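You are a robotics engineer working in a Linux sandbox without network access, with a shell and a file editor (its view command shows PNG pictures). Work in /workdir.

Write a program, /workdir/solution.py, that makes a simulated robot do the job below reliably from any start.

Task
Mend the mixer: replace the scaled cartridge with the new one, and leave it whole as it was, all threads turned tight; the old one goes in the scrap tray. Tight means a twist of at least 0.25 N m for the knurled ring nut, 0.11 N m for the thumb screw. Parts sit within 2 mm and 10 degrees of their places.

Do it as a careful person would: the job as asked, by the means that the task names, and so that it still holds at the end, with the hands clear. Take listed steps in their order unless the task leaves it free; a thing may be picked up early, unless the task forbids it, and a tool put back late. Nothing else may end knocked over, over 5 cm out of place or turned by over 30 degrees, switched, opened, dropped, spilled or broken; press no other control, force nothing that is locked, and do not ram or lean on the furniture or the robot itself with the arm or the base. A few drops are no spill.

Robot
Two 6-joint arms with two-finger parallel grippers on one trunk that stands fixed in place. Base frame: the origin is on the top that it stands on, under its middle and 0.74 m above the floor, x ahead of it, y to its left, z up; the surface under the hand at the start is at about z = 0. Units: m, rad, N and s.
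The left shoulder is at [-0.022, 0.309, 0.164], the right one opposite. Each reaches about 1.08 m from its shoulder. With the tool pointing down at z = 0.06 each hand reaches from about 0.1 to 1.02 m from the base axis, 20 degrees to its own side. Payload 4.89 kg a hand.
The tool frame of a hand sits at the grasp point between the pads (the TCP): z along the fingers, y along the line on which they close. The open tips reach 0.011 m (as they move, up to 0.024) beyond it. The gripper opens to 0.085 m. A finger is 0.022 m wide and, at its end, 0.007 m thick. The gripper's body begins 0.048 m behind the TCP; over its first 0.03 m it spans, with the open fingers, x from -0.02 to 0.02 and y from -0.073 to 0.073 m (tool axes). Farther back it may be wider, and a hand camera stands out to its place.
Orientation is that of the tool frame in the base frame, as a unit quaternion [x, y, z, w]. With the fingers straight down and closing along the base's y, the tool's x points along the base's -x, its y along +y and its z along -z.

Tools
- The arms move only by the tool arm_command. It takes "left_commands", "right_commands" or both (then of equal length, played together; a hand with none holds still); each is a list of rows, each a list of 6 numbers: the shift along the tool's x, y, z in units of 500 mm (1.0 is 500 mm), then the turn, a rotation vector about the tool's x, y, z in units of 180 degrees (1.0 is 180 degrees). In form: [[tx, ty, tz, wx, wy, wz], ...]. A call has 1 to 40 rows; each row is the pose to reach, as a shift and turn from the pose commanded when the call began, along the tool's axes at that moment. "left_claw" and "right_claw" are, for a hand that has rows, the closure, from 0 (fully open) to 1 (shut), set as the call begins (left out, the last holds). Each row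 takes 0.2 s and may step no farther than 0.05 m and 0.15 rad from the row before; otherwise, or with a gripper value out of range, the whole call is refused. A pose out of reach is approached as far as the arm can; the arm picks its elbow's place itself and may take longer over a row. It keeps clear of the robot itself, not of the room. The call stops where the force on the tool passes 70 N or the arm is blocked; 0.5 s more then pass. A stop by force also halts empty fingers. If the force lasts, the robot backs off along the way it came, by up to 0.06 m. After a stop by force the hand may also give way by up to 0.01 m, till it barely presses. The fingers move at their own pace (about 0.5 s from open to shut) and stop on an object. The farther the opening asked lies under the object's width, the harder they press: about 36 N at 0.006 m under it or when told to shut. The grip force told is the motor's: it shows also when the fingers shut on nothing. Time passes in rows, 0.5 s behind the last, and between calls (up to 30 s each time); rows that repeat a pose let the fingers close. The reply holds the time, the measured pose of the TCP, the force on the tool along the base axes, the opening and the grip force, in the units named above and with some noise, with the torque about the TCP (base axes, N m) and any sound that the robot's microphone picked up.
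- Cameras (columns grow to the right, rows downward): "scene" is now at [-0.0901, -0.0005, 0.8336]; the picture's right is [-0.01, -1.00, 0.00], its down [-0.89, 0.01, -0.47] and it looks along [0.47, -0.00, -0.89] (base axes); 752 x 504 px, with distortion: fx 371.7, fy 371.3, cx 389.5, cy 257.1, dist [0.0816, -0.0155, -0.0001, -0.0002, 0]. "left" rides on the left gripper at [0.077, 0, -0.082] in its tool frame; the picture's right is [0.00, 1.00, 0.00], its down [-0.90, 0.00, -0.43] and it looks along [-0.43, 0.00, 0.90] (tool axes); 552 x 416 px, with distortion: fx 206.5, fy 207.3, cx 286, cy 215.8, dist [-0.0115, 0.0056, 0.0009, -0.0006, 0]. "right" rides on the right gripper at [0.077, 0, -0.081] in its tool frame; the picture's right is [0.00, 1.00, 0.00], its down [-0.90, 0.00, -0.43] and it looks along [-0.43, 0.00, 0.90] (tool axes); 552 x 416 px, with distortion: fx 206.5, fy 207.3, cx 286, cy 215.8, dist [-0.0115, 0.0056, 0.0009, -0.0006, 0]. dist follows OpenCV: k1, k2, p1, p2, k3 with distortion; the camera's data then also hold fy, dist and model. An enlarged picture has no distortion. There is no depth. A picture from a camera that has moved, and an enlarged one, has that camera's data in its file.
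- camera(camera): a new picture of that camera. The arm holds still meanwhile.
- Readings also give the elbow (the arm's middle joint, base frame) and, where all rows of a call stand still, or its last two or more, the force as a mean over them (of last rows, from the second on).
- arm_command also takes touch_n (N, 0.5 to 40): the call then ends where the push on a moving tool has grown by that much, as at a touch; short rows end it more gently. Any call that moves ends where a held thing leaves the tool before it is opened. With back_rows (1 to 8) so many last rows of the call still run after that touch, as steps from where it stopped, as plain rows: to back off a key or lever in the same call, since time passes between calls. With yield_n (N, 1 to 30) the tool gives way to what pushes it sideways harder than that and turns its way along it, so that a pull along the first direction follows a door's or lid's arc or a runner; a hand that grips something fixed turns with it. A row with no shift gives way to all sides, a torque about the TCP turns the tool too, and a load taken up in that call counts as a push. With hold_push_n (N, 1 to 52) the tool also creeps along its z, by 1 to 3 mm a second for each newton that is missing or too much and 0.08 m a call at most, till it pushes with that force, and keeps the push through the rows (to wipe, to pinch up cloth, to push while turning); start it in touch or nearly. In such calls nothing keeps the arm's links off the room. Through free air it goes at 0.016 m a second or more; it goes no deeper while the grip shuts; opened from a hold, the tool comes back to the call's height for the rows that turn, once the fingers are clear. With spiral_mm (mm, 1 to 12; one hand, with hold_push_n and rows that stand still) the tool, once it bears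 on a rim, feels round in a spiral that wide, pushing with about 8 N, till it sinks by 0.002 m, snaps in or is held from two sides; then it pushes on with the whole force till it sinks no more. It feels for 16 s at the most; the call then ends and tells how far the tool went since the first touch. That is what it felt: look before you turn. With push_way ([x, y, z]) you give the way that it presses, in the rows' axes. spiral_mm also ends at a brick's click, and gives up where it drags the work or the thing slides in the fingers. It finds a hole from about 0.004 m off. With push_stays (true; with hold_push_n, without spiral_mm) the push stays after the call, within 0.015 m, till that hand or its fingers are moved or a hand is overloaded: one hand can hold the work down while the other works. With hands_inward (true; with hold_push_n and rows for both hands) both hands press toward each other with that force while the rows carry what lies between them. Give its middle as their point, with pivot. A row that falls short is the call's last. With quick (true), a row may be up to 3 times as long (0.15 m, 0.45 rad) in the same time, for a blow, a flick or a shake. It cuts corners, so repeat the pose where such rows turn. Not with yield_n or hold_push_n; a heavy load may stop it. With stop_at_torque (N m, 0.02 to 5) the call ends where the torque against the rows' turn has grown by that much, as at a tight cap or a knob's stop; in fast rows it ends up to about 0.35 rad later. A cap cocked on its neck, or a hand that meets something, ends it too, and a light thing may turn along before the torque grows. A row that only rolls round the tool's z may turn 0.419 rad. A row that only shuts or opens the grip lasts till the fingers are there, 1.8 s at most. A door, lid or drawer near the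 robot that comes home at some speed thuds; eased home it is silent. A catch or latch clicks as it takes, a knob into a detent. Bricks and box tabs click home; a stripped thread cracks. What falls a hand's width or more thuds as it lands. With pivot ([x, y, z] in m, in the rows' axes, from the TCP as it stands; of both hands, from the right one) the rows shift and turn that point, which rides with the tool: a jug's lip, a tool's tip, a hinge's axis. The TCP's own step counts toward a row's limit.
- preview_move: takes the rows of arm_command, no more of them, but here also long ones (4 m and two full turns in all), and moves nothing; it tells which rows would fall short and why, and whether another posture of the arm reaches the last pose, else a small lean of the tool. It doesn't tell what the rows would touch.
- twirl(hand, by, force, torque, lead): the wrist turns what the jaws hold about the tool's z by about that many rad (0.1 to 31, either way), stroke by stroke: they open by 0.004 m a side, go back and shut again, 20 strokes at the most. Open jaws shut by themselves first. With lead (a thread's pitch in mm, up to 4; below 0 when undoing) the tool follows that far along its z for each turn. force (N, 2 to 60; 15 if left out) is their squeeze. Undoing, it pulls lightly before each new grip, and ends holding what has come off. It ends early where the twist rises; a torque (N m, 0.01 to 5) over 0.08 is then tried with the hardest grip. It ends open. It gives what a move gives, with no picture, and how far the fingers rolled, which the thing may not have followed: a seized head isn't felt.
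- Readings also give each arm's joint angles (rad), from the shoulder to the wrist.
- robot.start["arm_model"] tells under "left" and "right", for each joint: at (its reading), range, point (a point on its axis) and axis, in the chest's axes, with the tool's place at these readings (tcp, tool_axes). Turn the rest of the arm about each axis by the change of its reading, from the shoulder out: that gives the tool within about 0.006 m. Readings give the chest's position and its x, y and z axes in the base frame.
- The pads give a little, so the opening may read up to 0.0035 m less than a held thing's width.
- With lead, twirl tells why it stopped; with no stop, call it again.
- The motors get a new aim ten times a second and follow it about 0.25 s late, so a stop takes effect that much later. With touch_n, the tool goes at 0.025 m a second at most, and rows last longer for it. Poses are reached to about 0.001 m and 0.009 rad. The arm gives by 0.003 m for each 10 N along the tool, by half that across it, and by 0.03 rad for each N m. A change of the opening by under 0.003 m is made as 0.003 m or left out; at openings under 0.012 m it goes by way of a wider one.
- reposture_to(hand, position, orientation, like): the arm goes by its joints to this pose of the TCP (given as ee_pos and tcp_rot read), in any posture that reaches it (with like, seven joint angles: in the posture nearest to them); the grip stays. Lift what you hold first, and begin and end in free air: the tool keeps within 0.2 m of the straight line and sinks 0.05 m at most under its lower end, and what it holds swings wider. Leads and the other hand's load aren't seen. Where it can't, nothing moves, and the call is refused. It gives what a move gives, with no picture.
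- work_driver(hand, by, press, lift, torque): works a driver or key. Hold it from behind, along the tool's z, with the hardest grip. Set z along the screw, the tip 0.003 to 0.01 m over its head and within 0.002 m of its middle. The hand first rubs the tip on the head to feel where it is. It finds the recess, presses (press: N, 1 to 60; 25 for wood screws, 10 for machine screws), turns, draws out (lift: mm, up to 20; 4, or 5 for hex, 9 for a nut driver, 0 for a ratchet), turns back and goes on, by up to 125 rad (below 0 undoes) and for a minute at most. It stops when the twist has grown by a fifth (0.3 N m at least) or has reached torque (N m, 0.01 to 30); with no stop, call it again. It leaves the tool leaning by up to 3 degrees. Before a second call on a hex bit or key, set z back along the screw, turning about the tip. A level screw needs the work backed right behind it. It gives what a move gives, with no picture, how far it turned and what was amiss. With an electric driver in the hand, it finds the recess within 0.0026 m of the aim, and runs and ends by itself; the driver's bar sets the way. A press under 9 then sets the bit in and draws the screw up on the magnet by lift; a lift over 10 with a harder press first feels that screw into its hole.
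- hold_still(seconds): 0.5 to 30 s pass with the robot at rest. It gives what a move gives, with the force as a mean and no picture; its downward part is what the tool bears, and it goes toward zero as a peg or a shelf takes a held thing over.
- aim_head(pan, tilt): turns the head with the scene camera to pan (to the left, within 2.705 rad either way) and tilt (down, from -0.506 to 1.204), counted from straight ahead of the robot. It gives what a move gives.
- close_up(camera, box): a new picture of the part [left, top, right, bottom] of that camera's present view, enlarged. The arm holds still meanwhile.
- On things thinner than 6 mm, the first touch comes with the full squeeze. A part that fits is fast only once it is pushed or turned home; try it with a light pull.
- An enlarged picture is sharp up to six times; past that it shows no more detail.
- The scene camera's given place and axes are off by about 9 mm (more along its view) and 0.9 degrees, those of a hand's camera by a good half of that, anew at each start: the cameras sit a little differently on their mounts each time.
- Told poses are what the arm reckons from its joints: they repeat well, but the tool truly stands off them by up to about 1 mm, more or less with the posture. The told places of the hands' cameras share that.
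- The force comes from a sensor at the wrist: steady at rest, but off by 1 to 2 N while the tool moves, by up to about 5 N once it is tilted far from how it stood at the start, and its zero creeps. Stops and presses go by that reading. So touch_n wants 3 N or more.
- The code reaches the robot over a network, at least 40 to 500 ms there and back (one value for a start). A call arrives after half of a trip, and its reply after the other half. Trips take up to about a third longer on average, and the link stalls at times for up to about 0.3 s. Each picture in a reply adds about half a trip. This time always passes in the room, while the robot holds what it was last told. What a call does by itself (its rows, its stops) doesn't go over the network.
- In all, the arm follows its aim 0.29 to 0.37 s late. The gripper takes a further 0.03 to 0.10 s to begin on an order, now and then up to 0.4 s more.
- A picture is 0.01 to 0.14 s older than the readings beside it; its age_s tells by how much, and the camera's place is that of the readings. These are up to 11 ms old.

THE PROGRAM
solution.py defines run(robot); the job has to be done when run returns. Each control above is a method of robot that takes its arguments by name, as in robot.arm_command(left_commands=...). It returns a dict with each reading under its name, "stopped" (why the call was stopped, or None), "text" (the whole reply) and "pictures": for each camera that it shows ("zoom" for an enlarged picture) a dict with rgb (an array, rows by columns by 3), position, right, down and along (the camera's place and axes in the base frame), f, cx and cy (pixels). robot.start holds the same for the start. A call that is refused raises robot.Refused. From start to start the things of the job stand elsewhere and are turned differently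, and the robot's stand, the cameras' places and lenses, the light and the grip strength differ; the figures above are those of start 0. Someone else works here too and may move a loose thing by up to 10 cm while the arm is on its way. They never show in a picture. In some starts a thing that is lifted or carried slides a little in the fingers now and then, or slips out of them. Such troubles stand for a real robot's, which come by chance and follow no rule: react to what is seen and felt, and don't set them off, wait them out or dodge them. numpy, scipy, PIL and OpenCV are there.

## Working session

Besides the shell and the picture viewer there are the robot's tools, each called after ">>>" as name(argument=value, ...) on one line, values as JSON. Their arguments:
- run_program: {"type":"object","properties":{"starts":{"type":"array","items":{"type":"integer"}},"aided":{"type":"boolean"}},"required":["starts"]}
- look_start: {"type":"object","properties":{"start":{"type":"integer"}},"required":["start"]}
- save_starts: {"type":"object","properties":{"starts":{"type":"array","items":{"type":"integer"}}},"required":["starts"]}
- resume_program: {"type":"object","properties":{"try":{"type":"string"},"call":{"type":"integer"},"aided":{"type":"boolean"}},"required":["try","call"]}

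Start 0 reads:
time: 0.0
left_ee_pos: [0.4719, -0.0483, 0.3953]
left_tcp_rot: [-0.001, 1.0, 0.0, 0.0]
left_force: [0.0, 0.0, 0.0]
left_wrist_torque: [0.0, 0.0, 0.0]
left_width: 0.0853
left_grip_force: 0.2
left_joint angles: [0.634, 0.293, 0.0, 1.107, 1.4, 1.569, 0.635]
left_elbow: [0.1549, 0.3421, 0.5709]
right_ee_pos: [0.4946, -0.5871, 0.3853]
right_tcp_rot: [-0.001, 1.0, -0.001, 0.0]
right_force: [0.0, 0.0, 0.0]
right_wrist_torque: [0.0, 0.0, 0.0]
right_width: 0.0853
right_grip_force: 0.0
right_joint angles: [-0.66, -0.105, 0.0, 1.573, 1.47, 1.571, -0.661]
right_elbow: [0.029, -0.3871, 0.5872]
chest position: [0.0001, 0.0001, 0.1638]
chest axes: [[1.0, 0.0004, 0.0], [-0.0004, 1.0, 0.0], [0.0, 0.0, 1.0]]
head pan, tilt: [-0.007, 1.087]
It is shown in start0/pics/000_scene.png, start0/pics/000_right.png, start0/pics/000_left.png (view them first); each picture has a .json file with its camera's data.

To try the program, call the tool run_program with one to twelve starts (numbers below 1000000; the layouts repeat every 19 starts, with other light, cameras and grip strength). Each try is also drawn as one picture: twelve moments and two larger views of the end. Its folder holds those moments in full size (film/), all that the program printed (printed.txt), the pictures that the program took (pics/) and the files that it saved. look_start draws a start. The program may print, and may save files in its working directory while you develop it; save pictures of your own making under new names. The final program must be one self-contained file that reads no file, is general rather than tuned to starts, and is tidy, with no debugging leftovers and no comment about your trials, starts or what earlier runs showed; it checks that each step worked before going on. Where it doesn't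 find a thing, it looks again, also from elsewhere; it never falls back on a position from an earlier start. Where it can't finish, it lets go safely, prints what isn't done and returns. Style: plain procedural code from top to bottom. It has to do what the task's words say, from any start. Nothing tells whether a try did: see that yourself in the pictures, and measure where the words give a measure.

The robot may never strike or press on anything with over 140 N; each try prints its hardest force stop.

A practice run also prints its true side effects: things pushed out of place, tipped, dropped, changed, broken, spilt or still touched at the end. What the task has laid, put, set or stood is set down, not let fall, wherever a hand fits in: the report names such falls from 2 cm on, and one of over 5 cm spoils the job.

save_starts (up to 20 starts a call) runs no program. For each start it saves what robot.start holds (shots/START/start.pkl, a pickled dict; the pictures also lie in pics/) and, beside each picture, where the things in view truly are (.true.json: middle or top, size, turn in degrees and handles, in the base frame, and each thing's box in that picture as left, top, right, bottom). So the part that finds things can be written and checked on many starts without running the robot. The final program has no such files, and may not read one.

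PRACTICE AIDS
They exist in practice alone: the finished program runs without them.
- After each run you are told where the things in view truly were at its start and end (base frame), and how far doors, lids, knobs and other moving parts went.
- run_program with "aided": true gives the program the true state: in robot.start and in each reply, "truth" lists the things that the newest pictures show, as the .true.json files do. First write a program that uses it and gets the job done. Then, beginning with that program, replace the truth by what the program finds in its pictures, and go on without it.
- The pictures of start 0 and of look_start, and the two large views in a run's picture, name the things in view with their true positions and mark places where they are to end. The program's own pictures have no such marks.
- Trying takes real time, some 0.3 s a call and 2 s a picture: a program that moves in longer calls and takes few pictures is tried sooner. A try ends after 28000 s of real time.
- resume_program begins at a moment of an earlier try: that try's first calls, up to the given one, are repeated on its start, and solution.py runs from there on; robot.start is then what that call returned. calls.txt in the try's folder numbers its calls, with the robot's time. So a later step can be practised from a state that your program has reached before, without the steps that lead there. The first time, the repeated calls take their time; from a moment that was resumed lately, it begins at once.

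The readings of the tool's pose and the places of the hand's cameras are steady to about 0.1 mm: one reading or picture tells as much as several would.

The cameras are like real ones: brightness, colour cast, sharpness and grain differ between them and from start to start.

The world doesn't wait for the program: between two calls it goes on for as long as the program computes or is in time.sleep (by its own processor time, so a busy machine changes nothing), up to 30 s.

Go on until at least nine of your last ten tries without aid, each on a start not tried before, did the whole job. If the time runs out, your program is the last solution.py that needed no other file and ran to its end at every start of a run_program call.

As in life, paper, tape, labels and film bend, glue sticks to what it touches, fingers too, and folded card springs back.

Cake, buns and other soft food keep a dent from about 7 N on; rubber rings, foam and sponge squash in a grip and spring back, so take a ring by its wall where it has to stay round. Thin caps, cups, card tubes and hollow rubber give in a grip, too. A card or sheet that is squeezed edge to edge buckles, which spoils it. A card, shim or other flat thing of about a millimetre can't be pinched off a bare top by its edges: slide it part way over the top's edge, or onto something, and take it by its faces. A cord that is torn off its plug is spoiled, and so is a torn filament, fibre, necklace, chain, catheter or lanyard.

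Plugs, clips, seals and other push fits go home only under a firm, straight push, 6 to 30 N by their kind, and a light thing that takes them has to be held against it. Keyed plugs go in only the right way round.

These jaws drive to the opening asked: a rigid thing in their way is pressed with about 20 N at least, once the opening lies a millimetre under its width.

```bash
cd /workdir; ls -laR . | head -50; cat start0/pics/*.json
```

```text
.:
total 16
drwxr-xr-x  4 agent agent 4096 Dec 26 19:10 .
drwxr-xr-x 22 root  root  4096 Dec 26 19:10 ..
drwxr-xr-x  2 agent agent 4096 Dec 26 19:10 pics
drwxr-xr-x  3 agent agent 4096 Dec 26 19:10 start0

./pics:
total 8
drwxr-xr-x 2 agent agent 4096 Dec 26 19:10 .
drwxr-xr-x 4 agent agent 4096 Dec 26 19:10 ..

./start0:
total 12
drwxr-xr-x 3 agent agent 4096 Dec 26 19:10 .
drwxr-xr-x 4 agent agent 4096 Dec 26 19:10 ..
drwxr-xr-x 2 agent agent 4096 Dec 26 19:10 pics

./start0/pics:
total 1092
drwxr-xr-x 2 agent agent   4096 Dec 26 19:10 .
drwxr-xr-x 3 agent agent   4096 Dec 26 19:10 ..
-rw-r--r-- 1 agent agent    275 Jan  1  1970 000_left.json
-rw-r--r-- 1 agent agent 276804 Jan  1  1970 000_left.png
-rw-r--r-- 1 agent agent    277 Jan  1  1970 000_right.json
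-rw-r--r-- 1 agent agent 322264 Jan  1  1970 000_right.png
-rw-r--r-- 1 agent agent    277 Jan  1  1970 000_scene.json
-rw-r--r-- 1 agent agent 494381 Jan  1  1970 000_scene.png
{"position": [0.3945, -0.0483, 0.4778], "right": [0.0002, 1.0, 0.0004], "down": [0.9033, -0.0004, 0.4289], "along": [0.4289, 0.0003, -0.9033], "f": 206.5, "cx": 286.0, "cy": 215.8, "fy": 207.3, "dist": [-0.0115, 0.0056, 0.0009, -0.0006, 0], "model": "radial", "age_s": 0.013}{"position": [0.4175, -0.5861, 0.4672], "right": [0.0003, 1.0, -0.0004], "down": [0.9025, -0.0001, 0.4306], "along": [0.4306, -0.0005, -0.9025], "f": 206.5, "cx": 286.0, "cy": 215.8, "fy": 207.3, "dist": [-0.0115, 0.0056, 0.0009, -0.0006, 0], "model": "radial", "age_s": 0.015}{"position": [-0.0901, -0.0005, 0.8336], "right": [-0.007, -1.0, 0.0], "down": [-0.8852, 0.0062, -0.4652], "along": [0.4652, -0.0033, -0.8852], "f": 371.7, "cx": 389.5, "cy": 257.1, "fy": 371.3, "dist": [0.0816, -0.0155, -0.0001, -0.0002, 0], "model": "radial", "age_s": 0.023}
```

View /workdir/start0/pics/000_scene.png

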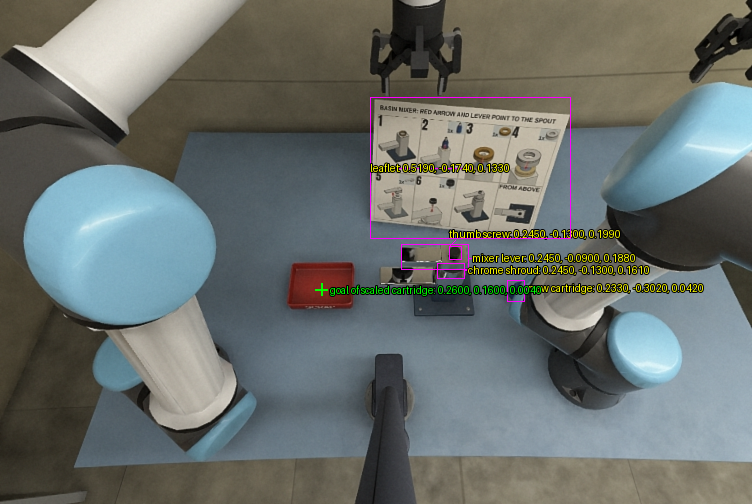

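View /workdir/start0/pics/000_right.png

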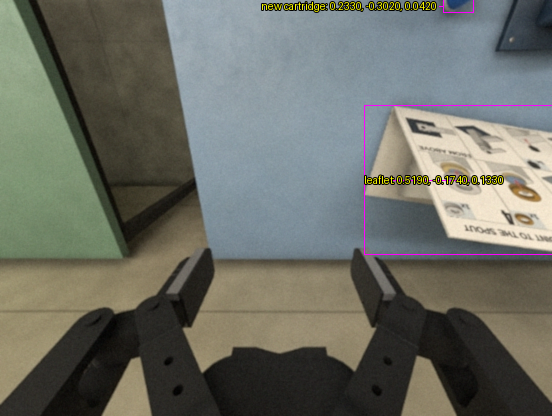

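View /workdir/start0/pics/000_left.png

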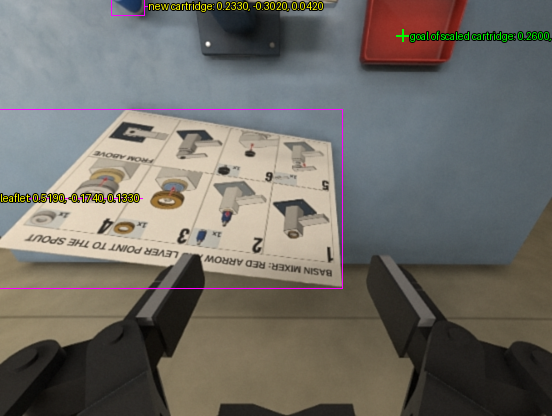

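>>> save_starts(starts=[0,1,2,3,4,5,6,7,8,9,10,11,12,13,14,15,16,17,18])

```text
shots/0: start.pkl, pics/000_scene.true.json, pics/000_right.true.json, pics/000_left.true.json
shots/1: start.pkl, pics/000_scene.true.json, pics/000_right.true.json, pics/000_left.true.json
shots/2: start.pkl, pics/000_scene.true.json, pics/000_right.true.json, pics/000_left.true.json
shots/3: start.pkl, pics/000_scene.true.json, pics/000_right.true.json, pics/000_left.true.json
shots/4: start.pkl, pics/000_scene.true.json, pics/000_right.true.json, pics/000_left.true.json
shots/5: start.pkl, pics/000_scene.true.json, pics/000_right.true.json, pics/000_left.true.json
shots/6: start.pkl, pics/000_scene.true.json, pics/000_right.true.json, pics/000_left.true.json
shots/7: start.pkl, pics/000_scene.true.json, pics/000_right.true.json, pics/000_left.true.json
shots/8: start.pkl, pics/000_scene.true.json, pics/000_right.true.json, pics/000_left.true.json
shots/9: start.pkl, pics/000_scene.true.json, pics/000_right.true.json, pics/000_left.true.json
shots/10: start.pkl, pics/000_scene.true.json, pics/000_right.true.json, pics/000_left.true.json
shots/11: start.pkl, pics/000_scene.true.json, pics/000_right.true.json, pics/000_left.true.json
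shots/12: start.pkl, pics/000_scene.true.json, pics/000_right.true.json, pics/000_left.true.json
shots/13: start.pkl, pics/000_scene.true.json, pics/000_right.true.json, pics/000_left.true.json
shots/14: start.pkl, pics/000_scene.true.json, pics/000_right.true.json, pics/000_left.true.json
shots/15: start.pkl, pics/000_scene.true.json, pics/000_right.true.json, pics/000_left.true.json
shots/16: start.pkl, pics/000_scene.true.json, pics/000_right.true.json, pics/000_left.true.json
shots/17: start.pkl, pics/000_scene.true.json, pics/000_right.true.json, pics/000_left.true.json
shots/18: start.pkl, pics/000_scene.true.json, pics/000_right.true.json, pics/000_left.true.json
```

```bash
cd /workdir; ls -R shots | head -40; cat shots/0/pics/*.true.json; nproc; free -g; python3 -c "import cv2, scipy, numpy; print(cv2.__version__, scipy.__version__, numpy.__version__)"; pip list 2>/dev/null | head -50
```

```text
shots:
0
1
10
11
12
13
14
15
16
17
18
2
3
4
5
6
7
8
9

shots/0:
pics
start.pkl

shots/0/pics:
000_left.json
000_left.png
000_left.true.json
000_right.json
000_right.png
000_right.true.json
000_scene.json
000_scene.png
000_scene.true.json

shots/1:
pics
start.pkl

{"time_s": 0.0, "things": [{"name": "new cartridge", "centre": [0.233, -0.302, 0.042], "size": [0.035, 0.035, 0.084], "yaw": -6.0, "tilt": 0, "foot_top_z": [0.0, 0.084], "box": [111, -1, 144, 15]}, {"name": "mixer lever", "centre": [0.245, -0.09, 0.188], "size": [0.131, 0.044, 0.025], "yaw": -90.0, "tilt": 0, "foot_top_z": [0.175, 0.2]}, {"name": "chrome shroud", "centre": [0.245, -0.13, 0.161], "size": [0.058, 0.058, 0.021], "yaw": -90.0, "tilt": 0, "foot_top_z": [0.15, 0.171]}, {"name": "thumb screw", "centre": [0.245, -0.13, 0.199], "size": [0.021, 0.021, 0.024], "yaw": -90.0, "tilt": 0, "foot_top_z": [0.187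, 0.211]}, {"name": "scrap", "top": [0.26, 0.16, 0.004], "size": [0.144, 0.104], "yaw": -90.0}, {"name": "leaflet", "centre": [0.519, -0.174, 0.133], "size": [0.42, 0.193, 0.265], "yaw": -98.0, "tilt": 0, "foot_top_z": [0.0, 0.265], "box": [-3, 109, 342, 288]}]}{"time_s": 0.0, "things": [{"name": "new cartridge", "centre": [0.233, -0.302, 0.042], "size": [0.035, 0.035, 0.084], "yaw": -6.0, "tilt": 0, "foot_top_z": [0.0, 0.084], "box": [443, -1, 473, 12]}, {"name": "mixer lever", "centre": [0.245, -0.09, 0.188], "size": [0.131, 0.044, 0.025], "yaw": -90.0, "tilt": 0, "foot_top_z": [0.175, 0.2]}, {"name": "chrome shroud", "centre": [0.245, -0.13, 0.161], "size": [0.058, 0.058, 0.021], "yaw": -90.0, "tilt": 0, "foot_top_z": [0.15, 0.171]}, {"name": "thumb screw", "centre": [0.245, -0.13, 0.199], "size": [0.021, 0.021, 0.024], "yaw": -90.0, "tilt": 0, "foot_top_z": [0.187, 0.211]}, {"name": "scrap", "top": [0.26, 0.16, 0.004], "size": [0.144, 0.104], "yaw": -90.0}, {"name": "leaflet", "centre": [0.519, -0.174, 0.133], "size": [0.42, 0.193, 0.265], "yaw": -98.0, "tilt": 0, "foot_top_z": [0.0, 0.265], "box": [364, 105, 573, 254]}]}{"time_s": 0.0, "things": [{"name": "new cartridge", "centre": [0.233, -0.302, 0.042], "size": [0.035, 0.035, 0.084], "yaw": -6.0, "tilt": 0, "foot_top_z": [0.0, 0.084], "box": [507, 280, 524, 301]}, {"name": "mixer lever", "centre": [0.245, -0.09, 0.188], "size": [0.131, 0.044, 0.025], "yaw": -90.0, "tilt": 0, "foot_top_z": [0.175, 0.2], "box": [401, 244, 468, 269]}, {"name": "chrome shroud", "centre": [0.245, -0.13, 0.161], "size": [0.058, 0.058, 0.021], "yaw": -90.0, "tilt": 0, "foot_top_z": [0.15, 0.171], "box": [437, 263, 464, 278]}, {"name": "thumb screw", "centre": [0.245, -0.13, 0.199], "size": [0.021, 0.021, 0.024], "yaw": -90.0, "tilt": 0,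 "foot_top_z": [0.187, 0.211], "box": [449, 246, 461, 259]}, {"name": "scrap", "top": [0.26, 0.16, 0.004], "size": [0.144, 0.104], "yaw": -90.0}, {"name": "leaflet", "centre": [0.519, -0.174, 0.133], "size": [0.42, 0.193, 0.265], "yaw": -98.0, "tilt": 0, "foot_top_z": [0.0, 0.265], "box": [370, 97, 570, 238]}]}2
               total        used        free      shared  buff/cache   available
Mem:               3           0           3           0           0           3
Swap:              0           0           0
4.12.0 1.16.1 2.3.5
```

```bash
cd /workdir; cat > t1.py <<'E'
import json,pickle,cv2,numpy as np
for s in range(19):
    t=json.load(open(f'shots/{s}/pics/000_scene.true.json'))
    st=pickle.load(open(f'shots/{s}/start.pkl','rb'))
    print(s, st['left_ee_pos'], st['right_ee_pos'], st['head pan, tilt'], st['chest position'], st['chest axes'][0])
    for th in t['things']:
        print('   ',th['name'],th.get('centre',th.get('top')),th['size'],th['yaw'],th.get('foot_top_z'), 'box' in th)
st=pickle.load(open('shots/0/start.pkl','rb'))
for k,v in st.items():
    if k!='pictures': print(k,':',v)
print({k:{a:(b if a!='rgb' else b.shape) for a,b in v.items()} for k,v in st['pictures'].items()})
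ims=[cv2.imread(f'shots/{s}/pics/000_scene.png')[60:400,150:650] for s in range(19)]
ims.append(ims[0]*0)
cv2.imwrite('m1.png',np.vstack([np.hstack(ims[i*3:i*3+3]) for i in range(3)]))
cv2.imwrite('m2.png',np.vstack([np.hstack(ims[9+i*3:9+i*3+3]) for i in range(3)]))
E
python3 t1.py
```

```text
0 [0.4719, -0.0483, 0.3953] [0.4946, -0.5871, 0.3853] [-0.007, 1.087] [0.0001, 0.0001, 0.1638] [1.0, 0.0004, 0.0]
    new cartridge [0.233, -0.302, 0.042] [0.035, 0.035, 0.084] -6.0 [0.0, 0.084] True
    mixer lever [0.245, -0.09, 0.188] [0.131, 0.044, 0.025] -90.0 [0.175, 0.2] True
    chrome shroud [0.245, -0.13, 0.161] [0.058, 0.058, 0.021] -90.0 [0.15, 0.171] True
    thumb screw [0.245, -0.13, 0.199] [0.021, 0.021, 0.024] -90.0 [0.187, 0.211] True
    scrap [0.26, 0.16, 0.004] [0.144, 0.104] -90.0 None False
    leaflet [0.519, -0.174, 0.133] [0.42, 0.193, 0.265] -98.0 [0.0, 0.265] True
1 [0.4702, -0.0637, 0.4321] [0.3861, -0.4727, 0.4188] [-0.169, 1.086] [-0.0, 0.0001, 0.164] [1.0, 0.0004, 0.0]
    new cartridge [0.336, -0.361, 0.042] [0.035, 0.035, 0.084] -16.0 [0.0, 0.084] True
    mixer lever [0.295, -0.14, 0.188] [0.131, 0.044, 0.025] -90.0 [0.175, 0.2] True
    chrome shroud [0.295, -0.18, 0.161] [0.058, 0.058, 0.021] -90.0 [0.15, 0.171] True
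    thumb screw [0.295, -0.18, 0.199] [0.021, 0.021, 0.024] -90.0 [0.187, 0.211] True
    scrap [0.31, 0.11, 0.004] [0.144, 0.104] -90.0 None False
    leaflet [0.544, -0.214, 0.133] [0.42, 0.193, 0.265] -106.0 [0.0, 0.265] True
2 [0.4253, 0.211, 0.4533] [0.513, -0.2821, 0.4342] [0.023, 1.152] [0.0001, 0.0002, 0.1639] [1.0, 0.0, 0.0]
    new cartridge [0.042, -0.172, 0.042] [0.035, 0.035, 0.084] -144.0 [0.0, 0.084] True
    mixer lever [0.145, 0.009, 0.188] [0.131, 0.044, 0.025] -90.0 [0.175, 0.2] True
    chrome shroud [0.145, -0.03, 0.161] [0.058, 0.058, 0.021] -90.0 [0.15, 0.171] True
    thumb screw [0.145, -0.03, 0.199] [0.021, 0.021, 0.024] -90.0 [0.187, 0.211] True
    scrap [0.16, 0.26, 0.004] [0.144, 0.104] -90.0 None False
    leaflet [0.476, -0.072, 0.133] [0.42, 0.193, 0.265] -79.0 [0.0, 0.265] True
3 [0.4799, 0.2908, 0.4646] [0.3794, -0.083, 0.4229] [0.243, 1.079] [-0.0, -0.0001, 0.1641] [1.0, 0.0, 0.0]
    new cartridge [0.243, -0.1, 0.042] [0.035, 0.035, 0.084] 142.0 [0.0, 0.084] True
    mixer lever [0.245, 0.059, 0.188] [0.131, 0.044, 0.025] -90.0 [0.175, 0.2] True
    chrome shroud [0.245, 0.02, 0.161] [0.058, 0.058, 0.021] -90.0 [0.15, 0.171] True
    thumb screw [0.245, 0.02, 0.199] [0.021, 0.021, 0.024] -90.0 [0.187, 0.211] True
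    scrap [0.26, 0.31, 0.004] [0.144, 0.104] -90.0 None False
    leaflet [0.6, 0.078, 0.133] [0.42, 0.193, 0.265] -77.0 [0.0, 0.265] True
4 [0.3766, 0.0954, 0.4725] [0.4853, -0.282, 0.4556] [0.225, 1.22] [-0.0, 0.0001, 0.1641] [1.0, 0.0, 0.0]
    new cartridge [0.177, -0.255, 0.042] [0.035, 0.035, 0.084] -88.0 [0.0, 0.084] True
    mixer lever [0.195, 0.009, 0.188] [0.131, 0.044, 0.025] -90.0 [0.175, 0.2] True
    chrome shroud [0.195, -0.03, 0.161] [0.058, 0.058, 0.021] -90.0 [0.15, 0.171] True
    thumb screw [0.195, -0.03, 0.199] [0.021, 0.021, 0.024] -90.0 [0.187, 0.211] True
    scrap [0.21, 0.26, 0.004] [0.144, 0.104] -90.0 None False
    leaflet [0.405, -0.105, 0.133] [0.42, 0.193, 0.265] -90.0 [0.0, 0.265] True
5 [0.4736, -0.0327, 0.4079] [0.3705, -0.5644, 0.3802] [-0.01, 1.018] [0.0003, 0.0001, 0.1639] [1.0, 0.0004, 0.0]
    new cartridge [0.221, -0.317, 0.042] [0.035, 0.035, 0.084] -36.0 [0.0, 0.084] False
    mixer lever [0.195, -0.14, 0.188] [0.131, 0.044, 0.025] -90.0 [0.175, 0.2] True
    chrome shroud [0.195, -0.18, 0.161] [0.058, 0.058, 0.021] -90.0 [0.15, 0.171] True
    thumb screw [0.195, -0.18, 0.199] [0.021, 0.021, 0.024] -90.0 [0.187, 0.211] True
    scrap [0.21, 0.11, 0.004] [0.144, 0.104] -90.0 None False
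    leaflet [0.498, -0.033, 0.133] [0.42, 0.193, 0.265] -83.0 [0.0, 0.265] True
6 [0.4583, 0.1239, 0.4351] [0.4163, -0.2276, 0.4667] [0.382, 0.969] [-0.0, -0.0001, 0.1641] [1.0, 0.0, 0.0]
    new cartridge [0.408, -0.014, 0.042] [0.035, 0.035, 0.084] -66.0 [0.0, 0.084] True
    mixer lever [0.295, -0.041, 0.188] [0.131, 0.044, 0.025] -90.0 [0.175, 0.2] True
    chrome shroud [0.295, -0.08, 0.161] [0.058, 0.058, 0.021] -90.0 [0.15, 0.171] True
    thumb screw [0.295, -0.08, 0.199] [0.021, 0.021, 0.024] -90.0 [0.187, 0.211] True
    scrap [0.31, 0.21, 0.004] [0.144, 0.104] -90.0 None False
    leaflet [0.585, -0.054, 0.133] [0.42, 0.193, 0.265] -87.0 [0.0, 0.265] True
7 [0.4646, 0.3146, 0.4567] [0.5551, -0.0838, 0.3781] [0.396, 1.065] [-0.0001, 0.0, 0.164] [1.0, 0.0004, 0.0]
    new cartridge [0.4, 0.042, 0.042] [0.035, 0.035, 0.084] 3.0 [0.0, 0.084] True
    mixer lever [0.295, 0.06, 0.188] [0.131, 0.044, 0.025] -90.0 [0.175, 0.2] True
    chrome shroud [0.295, 0.02, 0.161] [0.058, 0.058, 0.021] -90.0 [0.15, 0.171] True
    thumb screw [0.295, 0.02, 0.199] [0.021, 0.021, 0.024] -90.0 [0.187, 0.211] True
    scrap [0.31, 0.31, 0.004] [0.144, 0.104] -90.0 None False
    leaflet [0.585, -0.082, 0.133] [0.42, 0.193, 0.265] -74.0 [0.0, 0.265] True
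8 [0.4696, 0.0686, 0.4686] [0.518, -0.3727, 0.432] [0.044, 1.07] [-0.0, -0.0, 0.164] [1.0, 0.0004, 0.0]
    new cartridge [0.201, -0.241, 0.042] [0.035, 0.035, 0.084] 89.0 [0.0, 0.084] True
    mixer lever [0.295, -0.04, 0.188] [0.131, 0.044, 0.025] -90.0 [0.175, 0.2] True
    chrome shroud [0.295, -0.08, 0.161] [0.058, 0.058, 0.021] -90.0 [0.15, 0.171] True
    thumb screw [0.295, -0.08, 0.199] [0.021, 0.021, 0.024] -90.0 [0.187, 0.211] True
    scrap [0.31, 0.21, 0.004] [0.144, 0.104] -90.0 None False
    leaflet [0.523, -0.153, 0.133] [0.42, 0.193, 0.265] -89.0 [0.0, 0.265] True
9 [0.4739, -0.0279, 0.3923] [0.4536, -0.4146, 0.4679] [-0.269, 1.084] [0.0001, 0.0001, 0.1639] [1.0, 0.0004, 0.0]
    new cartridge [0.436, -0.289, 0.042] [0.035, 0.035, 0.084] -174.0 [0.0, 0.084] True
    mixer lever [0.295, -0.14, 0.188] [0.131, 0.044, 0.025] -90.0 [0.175, 0.2] True
    chrome shroud [0.295, -0.18, 0.161] [0.058, 0.058, 0.021] -90.0 [0.15, 0.171] True
    thumb screw [0.295, -0.18, 0.199] [0.021, 0.021, 0.024] -90.0 [0.187, 0.211] True
    scrap [0.31, 0.11, 0.004] [0.144, 0.104] -90.0 None False
    leaflet [0.552, -0.025, 0.133] [0.42, 0.193, 0.265] -106.0 [0.0, 0.265] True
    scrap tray [0.31, 0.11, 0.016] [0.15, 0.11, 0.032] -90.0 [0.0, 0.032] True
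10 [0.4751, -0.0081, 0.4306] [0.4223, -0.523, 0.4102] [-0.145, 1.185] [0.0001, 0.0001, 0.164] [1.0, 0.0004, 0.0]
    new cartridge [0.213, -0.364, 0.042] [0.035, 0.035, 0.084] 124.0 [0.0, 0.084] False
    mixer lever [0.195, -0.09, 0.188] [0.131, 0.044, 0.025] -90.0 [0.175, 0.2] True
    chrome shroud [0.195, -0.13, 0.161] [0.058, 0.058, 0.021] -90.0 [0.15, 0.171] True
    thumb screw [0.195, -0.13, 0.199] [0.021, 0.021, 0.024] -90.0 [0.187, 0.211] True
    scrap [0.21, 0.16, 0.004] [0.144, 0.104] -90.0 None False
    leaflet [0.483, -0.192, 0.133] [0.42, 0.193, 0.265] -78.0 [0.0, 0.265] True
11 [0.5822, 0.3192, 0.3819] [0.469, -0.0727, 0.4432] [0.12, 1.169] [-0.0001, -0.0, 0.164] [1.0, 0.0, 0.0]
    new cartridge [0.15, -0.153, 0.042] [0.035, 0.035, 0.084] -18.0 [0.0, 0.084] True
    mixer lever [0.245, 0.059, 0.188] [0.131, 0.044, 0.025] -90.0 [0.175, 0.2] True
    chrome shroud [0.245, 0.02, 0.161] [0.058, 0.058, 0.021] -90.0 [0.15, 0.171] True
    thumb screw [0.245, 0.02, 0.199] [0.021, 0.021, 0.024] -90.0 [0.187, 0.211] True
    scrap [0.26, 0.31, 0.004] [0.144, 0.104] -90.0 None False
    leaflet [0.493, 0.012, 0.133] [0.42, 0.193, 0.265] -83.0 [0.0, 0.265] True
12 [0.3857, 0.0403, 0.4748] [0.4939, -0.5352, 0.3925] [-0.199, 1.115] [0.0, -0.0, 0.1639] [1.0, 0.0004, 0.0]
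    new cartridge [0.214, -0.257, 0.042] [0.035, 0.035, 0.084] -167.0 [0.0, 0.084] True
    mixer lever [0.245, -0.09, 0.188] [0.131, 0.044, 0.025] -90.0 [0.175, 0.2] True
    chrome shroud [0.245, -0.13, 0.161] [0.058, 0.058, 0.021] -90.0 [0.15, 0.171] True
    thumb screw [0.245, -0.13, 0.199] [0.021, 0.021, 0.024] -90.0 [0.187, 0.211] True
    scrap [0.26, 0.16, 0.004] [0.144, 0.104] -90.0 None False
    leaflet [0.471, -0.015, 0.133] [0.42, 0.193, 0.265] -91.0 [0.0, 0.265] True
13 [0.379, 0.0823, 0.4247] [0.3819, -0.2823, 0.4251] [0.122, 1.215] [0.0001, -0.0002, 0.164] [1.0, 0.0, 0.0]
    new cartridge [0.117, -0.271, 0.042] [0.035, 0.035, 0.084] 18.0 [0.0, 0.084] True
    mixer lever [0.245, -0.041, 0.188] [0.131, 0.044, 0.025] -90.0 [0.175, 0.2] True
    chrome shroud [0.245, -0.08, 0.161] [0.058, 0.058, 0.021] -90.0 [0.15, 0.171] True
    thumb screw [0.245, -0.08, 0.199] [0.021, 0.021, 0.024] -90.0 [0.187, 0.211] True
    scrap [0.26, 0.21, 0.004] [0.144, 0.104] -90.0 None False
    leaflet [0.447, -0.061, 0.133] [0.42, 0.193, 0.265] -89.0 [0.0, 0.265] True
14 [0.3814, 0.0738, 0.4782] [0.4582, -0.3238, 0.4441] [0.038, 1.133] [0.0, 0.0, 0.1639] [1.0, 0.0, 0.0]
    new cartridge [0.253, -0.202, 0.042] [0.035, 0.035, 0.084] 160.0 [0.0, 0.084] True
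    mixer lever [0.245, -0.041, 0.188] [0.131, 0.044, 0.025] -90.0 [0.175, 0.2] True
    chrome shroud [0.245, -0.08, 0.161] [0.058, 0.058, 0.021] -90.0 [0.15, 0.171] True
    thumb screw [0.245, -0.08, 0.199] [0.021, 0.021, 0.024] -90.0 [0.187, 0.211] True
    scrap [0.26, 0.21, 0.004] [0.144, 0.104] -90.0 None False
    leaflet [0.502, -0.066, 0.133] [0.42, 0.193, 0.265] -99.0 [0.0, 0.265] True
15 [0.3866, 0.0392, 0.4679] [0.4735, -0.3808, 0.4731] [-0.045, 1.086] [0.0002, 0.0001, 0.1641] [1.0, 0.0004, 0.0]
    new cartridge [0.359, -0.043, 0.042] [0.035, 0.035, 0.084] -169.0 [0.0, 0.084] True
    mixer lever [0.295, -0.09, 0.188] [0.131, 0.044, 0.025] -90.0 [0.175, 0.2] True
    chrome shroud [0.295, -0.13, 0.161] [0.058, 0.058, 0.021] -90.0 [0.15, 0.171] True
    thumb screw [0.295, -0.13, 0.199] [0.021, 0.021, 0.024] -90.0 [0.187, 0.211] True
    scrap [0.31, 0.16, 0.004] [0.144, 0.104] -90.0 None False
16 [0.4738, 0.023, 0.4303] [0.3687, -0.4224, 0.4273] [-0.251, 1.145] [-0.0001, -0.0001, 0.1639] [1.0, 0.0004, 0.0]
    new cartridge [0.285, -0.379, 0.042] [0.035, 0.035, 0.084] 178.0 [0.0, 0.084] True
    mixer lever [0.245, -0.09, 0.188] [0.131, 0.044, 0.025] -90.0 [0.175, 0.2] True
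    chrome shroud [0.245, -0.13, 0.161] [0.058, 0.058, 0.021] -90.0 [0.15, 0.171] True
    thumb screw [0.245, -0.13, 0.199] [0.021, 0.021, 0.024] -90.0 [0.187, 0.211] True
    scrap [0.26, 0.16, 0.004] [0.144, 0.104] -90.0 None False
    leaflet [0.444, -0.179, 0.133] [0.42, 0.193, 0.265] -87.0 [0.0, 0.265] True
17 [0.466, 0.0937, 0.403] [0.4066, -0.2442, 0.4825] [-0.106, 1.129] [0.0001, -0.0, 0.1639] [1.0, 0.0004, 0.0]
    new cartridge [0.152, -0.219, 0.042] [0.035, 0.035, 0.084] -136.0 [0.0, 0.084] True
    mixer lever [0.295, -0.04, 0.188] [0.131, 0.044, 0.025] -90.0 [0.175, 0.2] True
    chrome shroud [0.295, -0.08, 0.161] [0.058, 0.058, 0.021] -90.0 [0.15, 0.171] True
    thumb screw [0.295, -0.08, 0.199] [0.021, 0.021, 0.024] -90.0 [0.187, 0.211] True
    scrap [0.31, 0.21, 0.004] [0.144, 0.104] -90.0 None False
    leaflet [0.595, -0.052, 0.133] [0.42, 0.193, 0.265] -94.0 [0.0, 0.265] True
    scrap tray [0.31, 0.21, 0.016] [0.15, 0.11, 0.032] -90.0 [0.0, 0.032] True
18 [0.406, 0.2461, 0.4725] [0.3803, -0.0793, 0.48] [0.283, 1.134] [-0.0, 0.0, 0.164] [1.0, 0.0, 0.0]
    new cartridge [0.258, -0.094, 0.042] [0.035, 0.035, 0.084] 93.0 [0.0, 0.084] True
    mixer lever [0.245, 0.059, 0.188] [0.131, 0.044, 0.025] -90.0 [0.175, 0.2] True
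    chrome shroud [0.245, 0.02, 0.161] [0.058, 0.058, 0.021] -90.0 [0.15, 0.171] True
    thumb screw [0.245, 0.02, 0.199] [0.021, 0.021, 0.024] -90.0 [0.187, 0.211] True
    scrap [0.26, 0.31, 0.004] [0.144, 0.104] -90.0 None False
    leaflet [0.584, 0.166, 0.133] [0.42, 0.193, 0.265] -80.0 [0.0, 0.265] True
stopped : None
text : time: 0.0
left_ee_pos: [0.4719, -0.0483, 0.3953]
left_tcp_rot: [-0.001, 1.0, 0.0, 0.0]
left_force: [0.0, 0.0, 0.0]
left_wrist_torque: [0.0, 0.0, 0.0]
left_width: 0.0853
left_grip_force: 0.2
left_joint angles: [0.634, 0.293, 0.0, 1.107, 1.4, 1.569, 0.635]
left_elbow: [0.1549, 0.3421, 0.5709]
right_ee_pos: [0.4946, -0.5871, 0.3853]
right_tcp_rot: [-0.001, 1.0, -0.001, 0.0]
right_force: [0.0, 0.0, 0.0]
right_wrist_torque: [0.0, 0.0, 0.0]
right_width: 0.0853
right_grip_force: 0.0
right_joint angles: [-0.66, -0.105, 0.0, 1.573, 1.47, 1.571, -0.661]
right_elbow: [0.029, -0.3871, 0.5872]
chest position: [0.0001, 0.0001, 0.1638]
chest axes: [[1.0, 0.0004, 0.0], [-0.0004, 1.0, 0.0], [0.0, 0.0, 1.0]]
head pan, tilt: [-0.007, 1.087]
time : 0.0
left_ee_pos : [0.4719, -0.0483, 0.3953]
left_tcp_rot : [-0.001, 1.0, 0.0, 0.0]
left_force : [0.0, 0.0, 0.0]
left_wrist_torque : [0.0, 0.0, 0.0]
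left_width : 0.0853
left_grip_force : 0.2
left_joint angles : [0.634, 0.293, 0.0, 1.107, 1.4, 1.569, 0.635]
left_elbow : [0.1549, 0.3421, 0.5709]
right_ee_pos : [0.4946, -0.5871, 0.3853]
right_tcp_rot : [-0.001, 1.0, -0.001, 0.0]
right_force : [0.0, 0.0, 0.0]
right_wrist_torque : [0.0, 0.0, 0.0]
right_width : 0.0853
right_grip_force : 0.0
right_joint angles : [-0.66, -0.105, 0.0, 1.573, 1.47, 1.571, -0.661]
right_elbow : [0.029, -0.3871, 0.5872]
chest position : [0.0001, 0.0001, 0.1638]
chest axes : [[1.0, 0.0004, 0.0], [-0.0004, 1.0, 0.0], [0.0, 0.0, 1.0]]
head pan, tilt : [-0.007, 1.087]
arm_model : {'left': {'at': [0.63321, 0.29409, 0.0, 1.10619, 1.4001, 1.56957, 0.63495], 'range': [[-2.96706, 2.96706], [-1.65806, 1.95477], [0.0, 0.0], [0.03491, 2.86234], [-1.15192, 4.76475], [-2.96706, 2.96706], [-3.05433, 3.05433]], 'point': [[0.06, 0.42, 0.0], [-0.0217, 0.3087, 0.0], [-0.0217, 0.3087, 0.0], [0.1552, 0.3415, 0.4068], [0.4666, 0.1129, 0.4733], [0.3915, 0.0105, 0.4733], [0.472, -0.0487, 0.3733]], 'axis': [[0.0, 0.0, -1.0], [0.5917, 0.8062, 0.0], [0.0, 0.0, 0.0], [0.5917, 0.8062, 0.0], [-0.5917, -0.8062, 0.0], [0.8062, -0.5917, -0.0001], [0.0008, 0.0009, 1.0]], 'slides': [False, False, False, False, False, False, False], 'tcp': [0.4719, -0.0489, 0.2313], 'tool_axes': [[-1.0, -0.0018, 0.0008], [-0.0018, 1.0, -0.0009], [-0.0008, -0.0009, -1.0]]}, 'right': {'at': [-0.65921, -0.10507, 0.0, 1.57237, 1.46887, 1.57167, -0.66078], 'range': [[-2.96706, 2.96706], [-1.65806, 1.95477], [0.0, 0.0], [0.03491, 2.86234], [-1.15192, 4.76475], [-2.96706, 2.96706], [-3.05433, 3.05433]], 'point': [[0.06, -0.42, 0.0], [0.1445, -0.3109, 0.0], [0.1445, -0.3109, 0.0], [0.029, -0.3871, 0.4227], [0.3372, -0.6259, 0.4632], [0.415, -0.5255, 0.4632], [0.4942, -0.587, 0.3634]], 'axis': [[0.0, 0.0,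 1.0], [0.6124, 0.7905, 0.0], [0.0, 0.0, 0.0], [0.6124, 0.7905, 0.0], [-0.6124, -0.7905, 0.0], [-0.7905, 0.6124, -0.0017], [0.0008, -0.0017, -1.0]], 'slides': [False, False, False, False, False, False, False], 'tcp': [0.4943, -0.5872, 0.2213], 'tool_axes': [[-1.0, -0.0016, -0.0008], [-0.0016, 1.0, -0.0017], [0.0008, -0.0017, -1.0]]}}
{'scene': {'position': array([-9.010e-02, -5.000e-04,  8.336e-01]), 'right': array([-0.007, -1.   ,  0.   ]), 'down': array([-0.8852,  0.0062, -0.4652]), 'along': array([ 0.4652, -0.0033, -0.8852]), 'f': 371.7, 'cx': 389.5, 'cy': 257.1, 'fy': 371.3, 'dist': array([ 0.0816, -0.0155, -0.0001, -0.0002,  0.    ]), 'model': 'radial', 'age_s': 0.023, 'rgb': (504, 752, 3)}, 'right': {'position': array([ 0.4175, -0.5861,  0.4672]), 'right': array([ 3.e-04,  1.e+00, -4.e-04]), 'down': array([ 9.025e-01, -1.000e-04,  4.306e-01]), 'along': array([ 4.306e-01, -5.000e-04, -9.025e-01]), 'f': 206.5, 'cx': 286.0, 'cy': 215.8, 'fy': 207.3, 'dist': array([-0.0115,  0.0056,  0.0009, -0.0006,  0.    ]), 'model': 'radial', 'age_s': 0.015, 'rgb': (416, 552, 3)}, 'left': {'position': array([ 0.3945, -0.0483,  0.4778]), 'right': array([2.e-04, 1.e+00, 4.e-04]), 'down': array([ 9.033e-01, -4.000e-04,  4.289e-01]), 'along': array([ 4.289e-01,  3.000e-04, -9.033e-01]), 'f': 206.5, 'cx': 286.0, 'cy': 215.8, 'fy': 207.3, 'dist': array([-0.0115,  0.0056,  0.0009, -0.0006,  0.    ]), 'model': 'radial', 'age_s': 0.013, 'rgb': (416, 552, 3)}}
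```

View /workdir/m1.png

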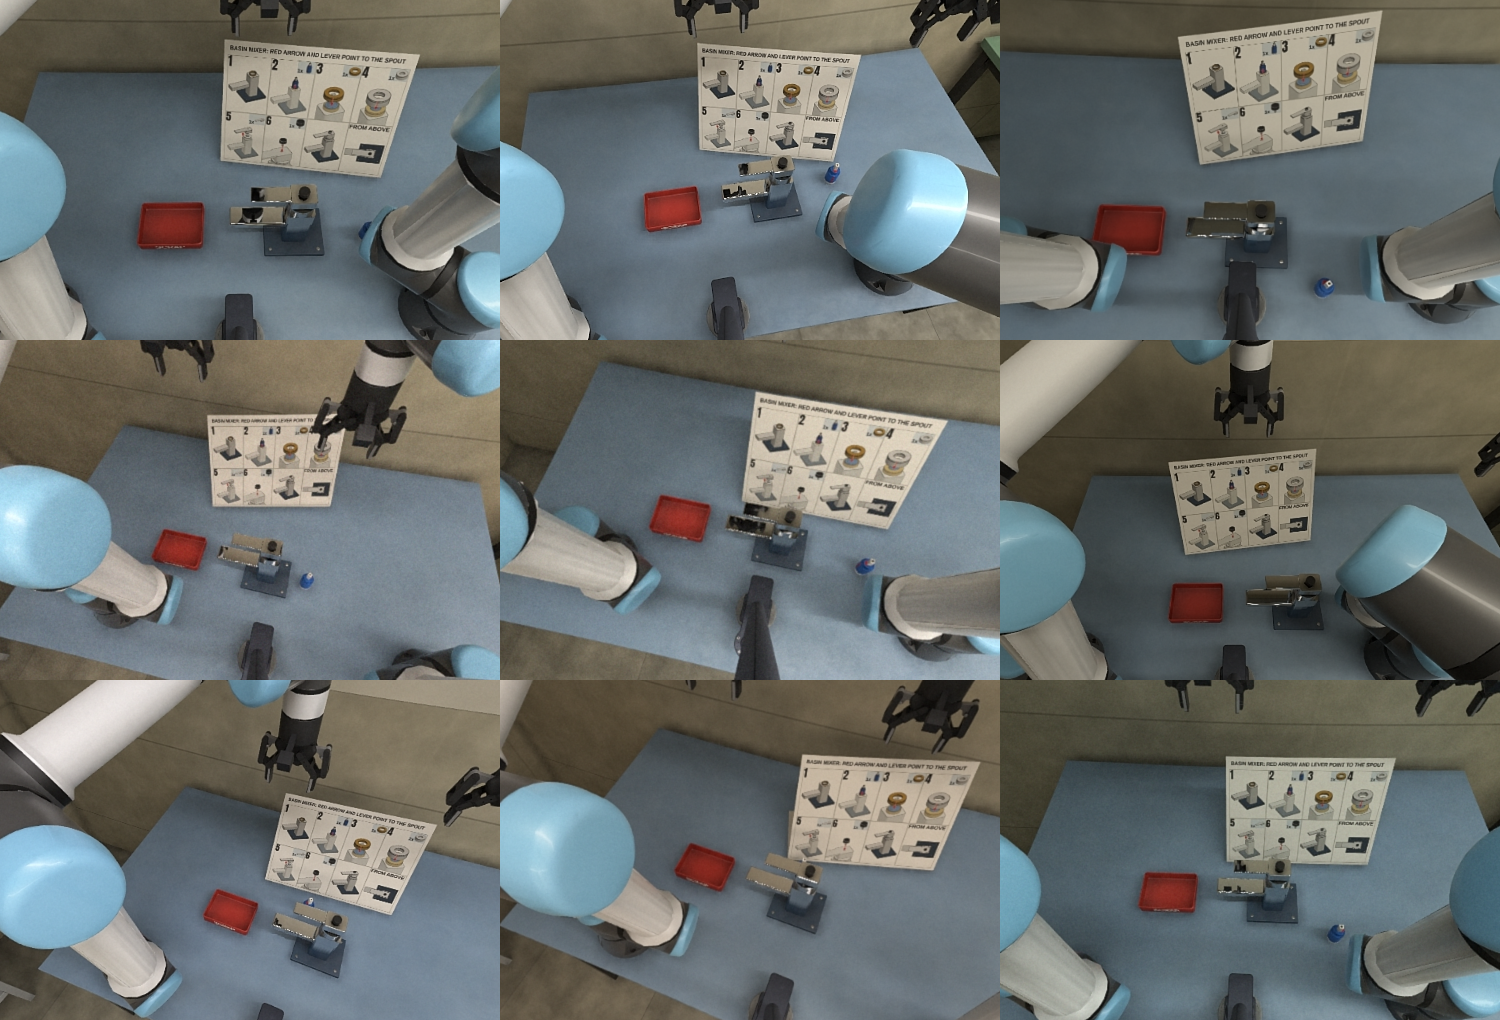

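View /workdir/m2.png

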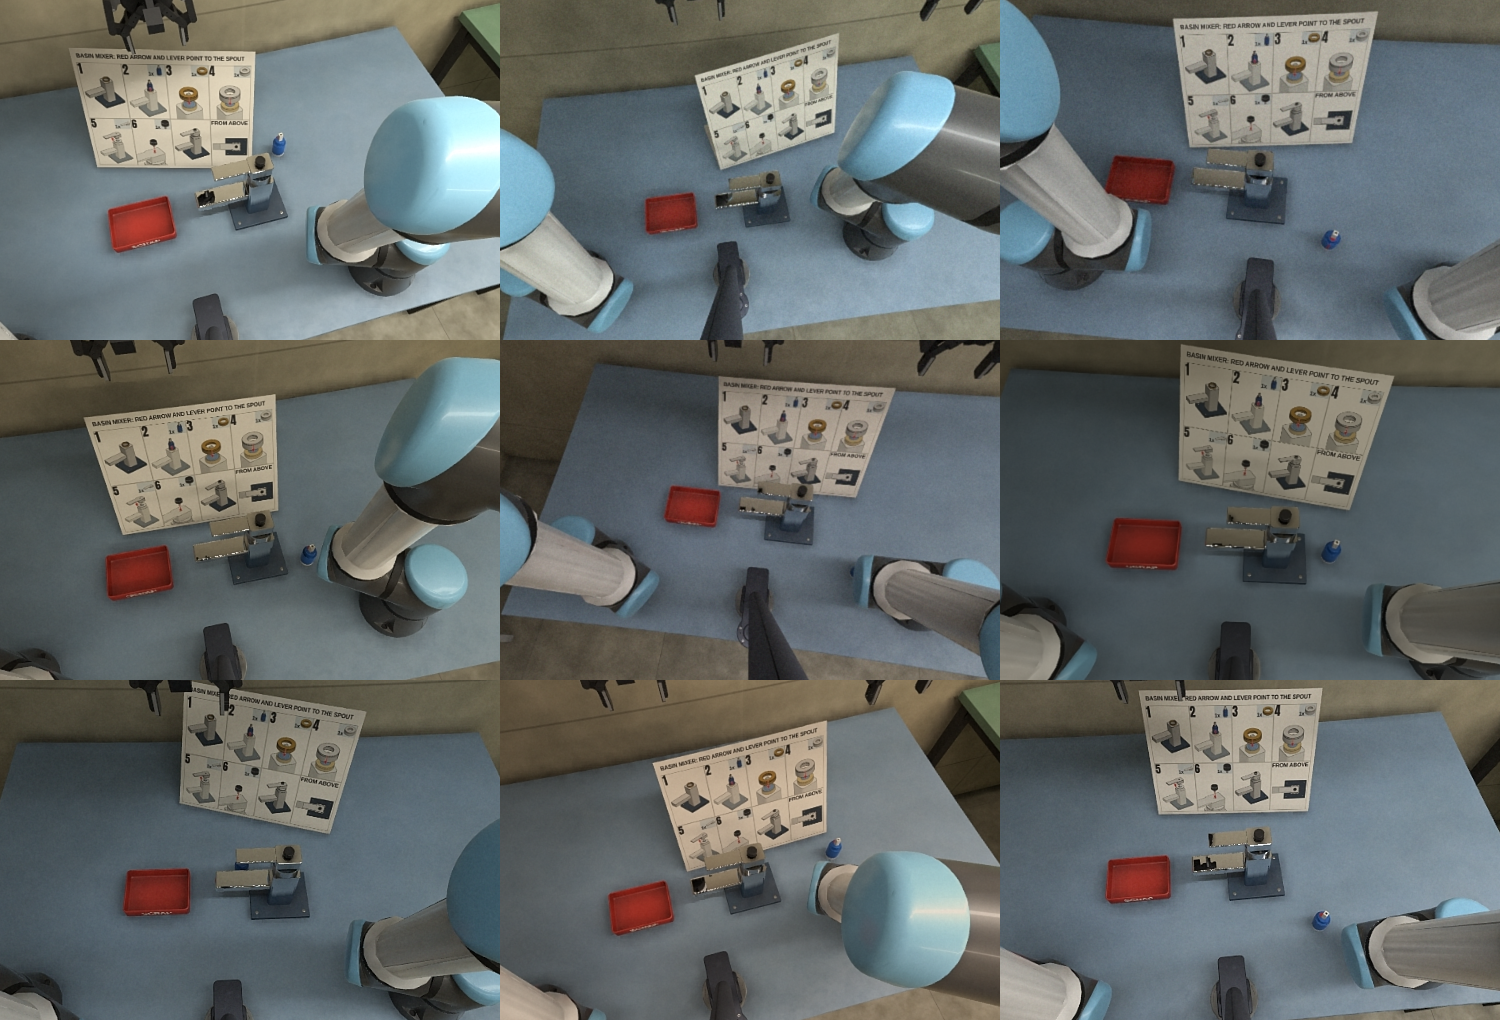

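```bash
cd /workdir; cat > solution.py <<'E'
import numpy as np
def run(robot):
    r=robot.close_up(camera='scene',box=[365,90,575,240]); print(r['text'])
    print({k:{a:(b if a!='rgb' else b.shape) for a,b in v.items()} for k,v in r['pictures'].items()})
    r=robot.close_up(camera='scene',box=[365,105,475,180])
    r=robot.close_up(camera='scene',box=[460,110,570,185])
    r=robot.close_up(camera='scene',box=[365,165,475,240])
    r=robot.close_up(camera='scene',box=[450,170,560,245])
    r=robot.close_up(camera='scene',box=[370,235,500,325])
    r=robot.close_up(camera='left',box=[0,100,350,300]); print(r['text'])
    print({k:{a:(b if a!='rgb' else b.shape) for a,b in v.items()} for k,v in r['pictures'].items()})
    r=robot.arm_command(right_commands=[[0,0,-0.02,0,0,0]])
    print(r['text']); print(r.keys()); print(r['pictures'].keys())
E
```

```text
(no output)
```

>>> run_program(starts=[0])

```text
start 0: the program ran to its end; ended at 1 s after 8 calls; force stops 0; side effects: none; picture: runs/002_start0/film.png
truly, at the start (base frame, m): new cartridge middle [0.233, -0.302, 0.042], turned -6.0 degrees; mixer lever middle [0.245, -0.09, 0.188], turned -90.0 degrees; chrome shroud middle [0.245, -0.13, 0.161], turned -90.0 degrees; thumb screw middle [0.245, -0.13, 0.199], turned -90.0 degrees; scrap top [0.26, 0.16, 0.004], turned -90.0 degrees; leaflet middle [0.519, -0.174, 0.133], turned -98.0 degrees
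truly, at the end (base frame, m): new cartridge middle [0.233, -0.302, 0.042], turned -6.0 degrees; mixer lever middle [0.245, -0.09, 0.188], turned -90.0 degrees; chrome shroud middle [0.245, -0.13, 0.161], turned -90.0 degrees; thumb screw middle [0.245, -0.13, 0.199], turned -90.0 degrees; scrap top [0.26, 0.16, 0.004], turned -90.0 degrees; leaflet middle [0.519, -0.174, 0.133], turned -98.0 degrees
3.40 times; it has an f, cx and cy of its own
{'zoom': {'position': array([-9.010e-02, -5.000e-04,  8.336e-01]), 'right': array([-0.0073, -1.    ,  0.    ]), 'down': array([-0.8852,  0.0065, -0.4652]), 'along': array([ 0.4652, -0.0034, -0.8852]), 'f': 1265.5, 'cx': 107.5, 'cy': 560.6, 'age_s': 0.017, 'rgb': (503, 752, 3)}}
1.58 times; it has an f, cx and cy of its own
{'zoom': {'position': array([ 0.3944, -0.0485,  0.4777]), 'right': array([5.e-04, 1.e+00, 4.e-04]), 'down': array([ 9.034e-01, -6.000e-04,  4.288e-01]), 'along': array([ 4.288e-01,  2.000e-04, -9.034e-01]), 'f': 325.6, 'cx': 450.3, 'cy': 233.8, 'age_s': 0.018, 'rgb': (417, 552, 3)}}
time: 1.4
left_ee_pos: [0.4719, -0.0483, 0.3953]
left_tcp_rot: [-0.001, 1.0, 0.0, 0.0]
left_force: [0.2, 0.5, 0.3]
left_wrist_torque: [-0.07, 0.01, 0.0]
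left_width: 0.0853
left_grip_force: 0.1
left_joint angles: [0.634, 0.293, 0.0, 1.107, 1.4, 1.569, 0.635]
left_elbow: [0.1549, 0.3421, 0.5709]
right_ee_pos: [0.4943, -0.587, 0.3954]
right_tcp_rot: [-0.001, 1.0, -0.001, 0.001]
right_force: [0.2, -0.3, -0.9]
right_wrist_torque: [0.05, 0.05, -0.02]
right_width: 0.0853
right_grip_force: 0.1
right_joint angles: [-0.66, -0.103, 0.0, 1.545, 1.443, 1.571, -0.661]
right_elbow: [0.0301, -0.3881, 0.5871]
right joints allow a turn about the tool's z of: [3.665, -2.269]
chest position: [0.0001, 0.0001, 0.1638]
chest axes: [[1.0, 0.0, 0.0], [0.0, 1.0, 0.0], [0.0, 0.0, 1.0]]
head pan, tilt: [-0.007, 1.087]
dict_keys(['stopped', 'text', 'time', 'left_ee_pos', 'left_tcp_rot', 'left_force', 'left_wrist_torque', 'left_width', 'left_grip_force', 'left_joint angles', 'left_elbow', 'right_ee_pos', 'right_tcp_rot', 'right_force', 'right_wrist_torque', 'right_width', 'right_grip_force', 'right_joint angles', 'right_elbow', "right joints allow a turn about the tool's z of", 'chest position', 'chest axes', 'head pan, tilt', 'pictures'])
dict_keys([])
```

```bash
cd /workdir; ls -R runs/002_start0; cat runs/002_start0/calls.txt; python3 -c "
import cv2,glob,numpy as np
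f=sorted(glob.glob('runs/002_start0/pics/*zoom*.png'));print(f)
ims=[cv2.imread(x) for x in f]
cv2.imwrite('m1.png',np.vstack([np.hstack([i[:500] for i in ims[1:3]]),np.hstack([i[:500] for i in ims[3:5]])]))
"
```

```text
runs/002_start0:
calls.txt
film
film.png
pics
printed.txt
solution.py

runs/002_start0/film:
00_0s.png
01_0s.png
02_0s.png
03_0s.png
04_0s.png
05_0s.png
06_1s.png
07_1s.png
08_1s.png
09_1s.png
10_1s.png
11_1s.png

runs/002_start0/pics:
000_left.json
000_left.png
000_right.json
000_right.png
000_scene.json
000_scene.png
001_zoom.json
001_zoom.png
002_zoom.json
002_zoom.png
003_zoom.json
003_zoom.png
004_zoom.json
004_zoom.png
005_zoom.json
005_zoom.png
006_zoom.json
006_zoom.png
007_zoom.json
007_zoom.png
1 0.1 s close_up
2 0.1 s close_up
3 0.2 s close_up
4 0.3 s close_up
5 0.4 s close_up
6 0.5 s close_up
7 0.6 s close_up
8 1.4 s arm_command
['runs/002_start0/pics/001_zoom.png', 'runs/002_start0/pics/002_zoom.png', 'runs/002_start0/pics/003_zoom.png', 'runs/002_start0/pics/004_zoom.png', 'runs/002_start0/pics/005_zoom.png', 'runs/002_start0/pics/006_zoom.png', 'runs/002_start0/pics/007_zoom.png']
```

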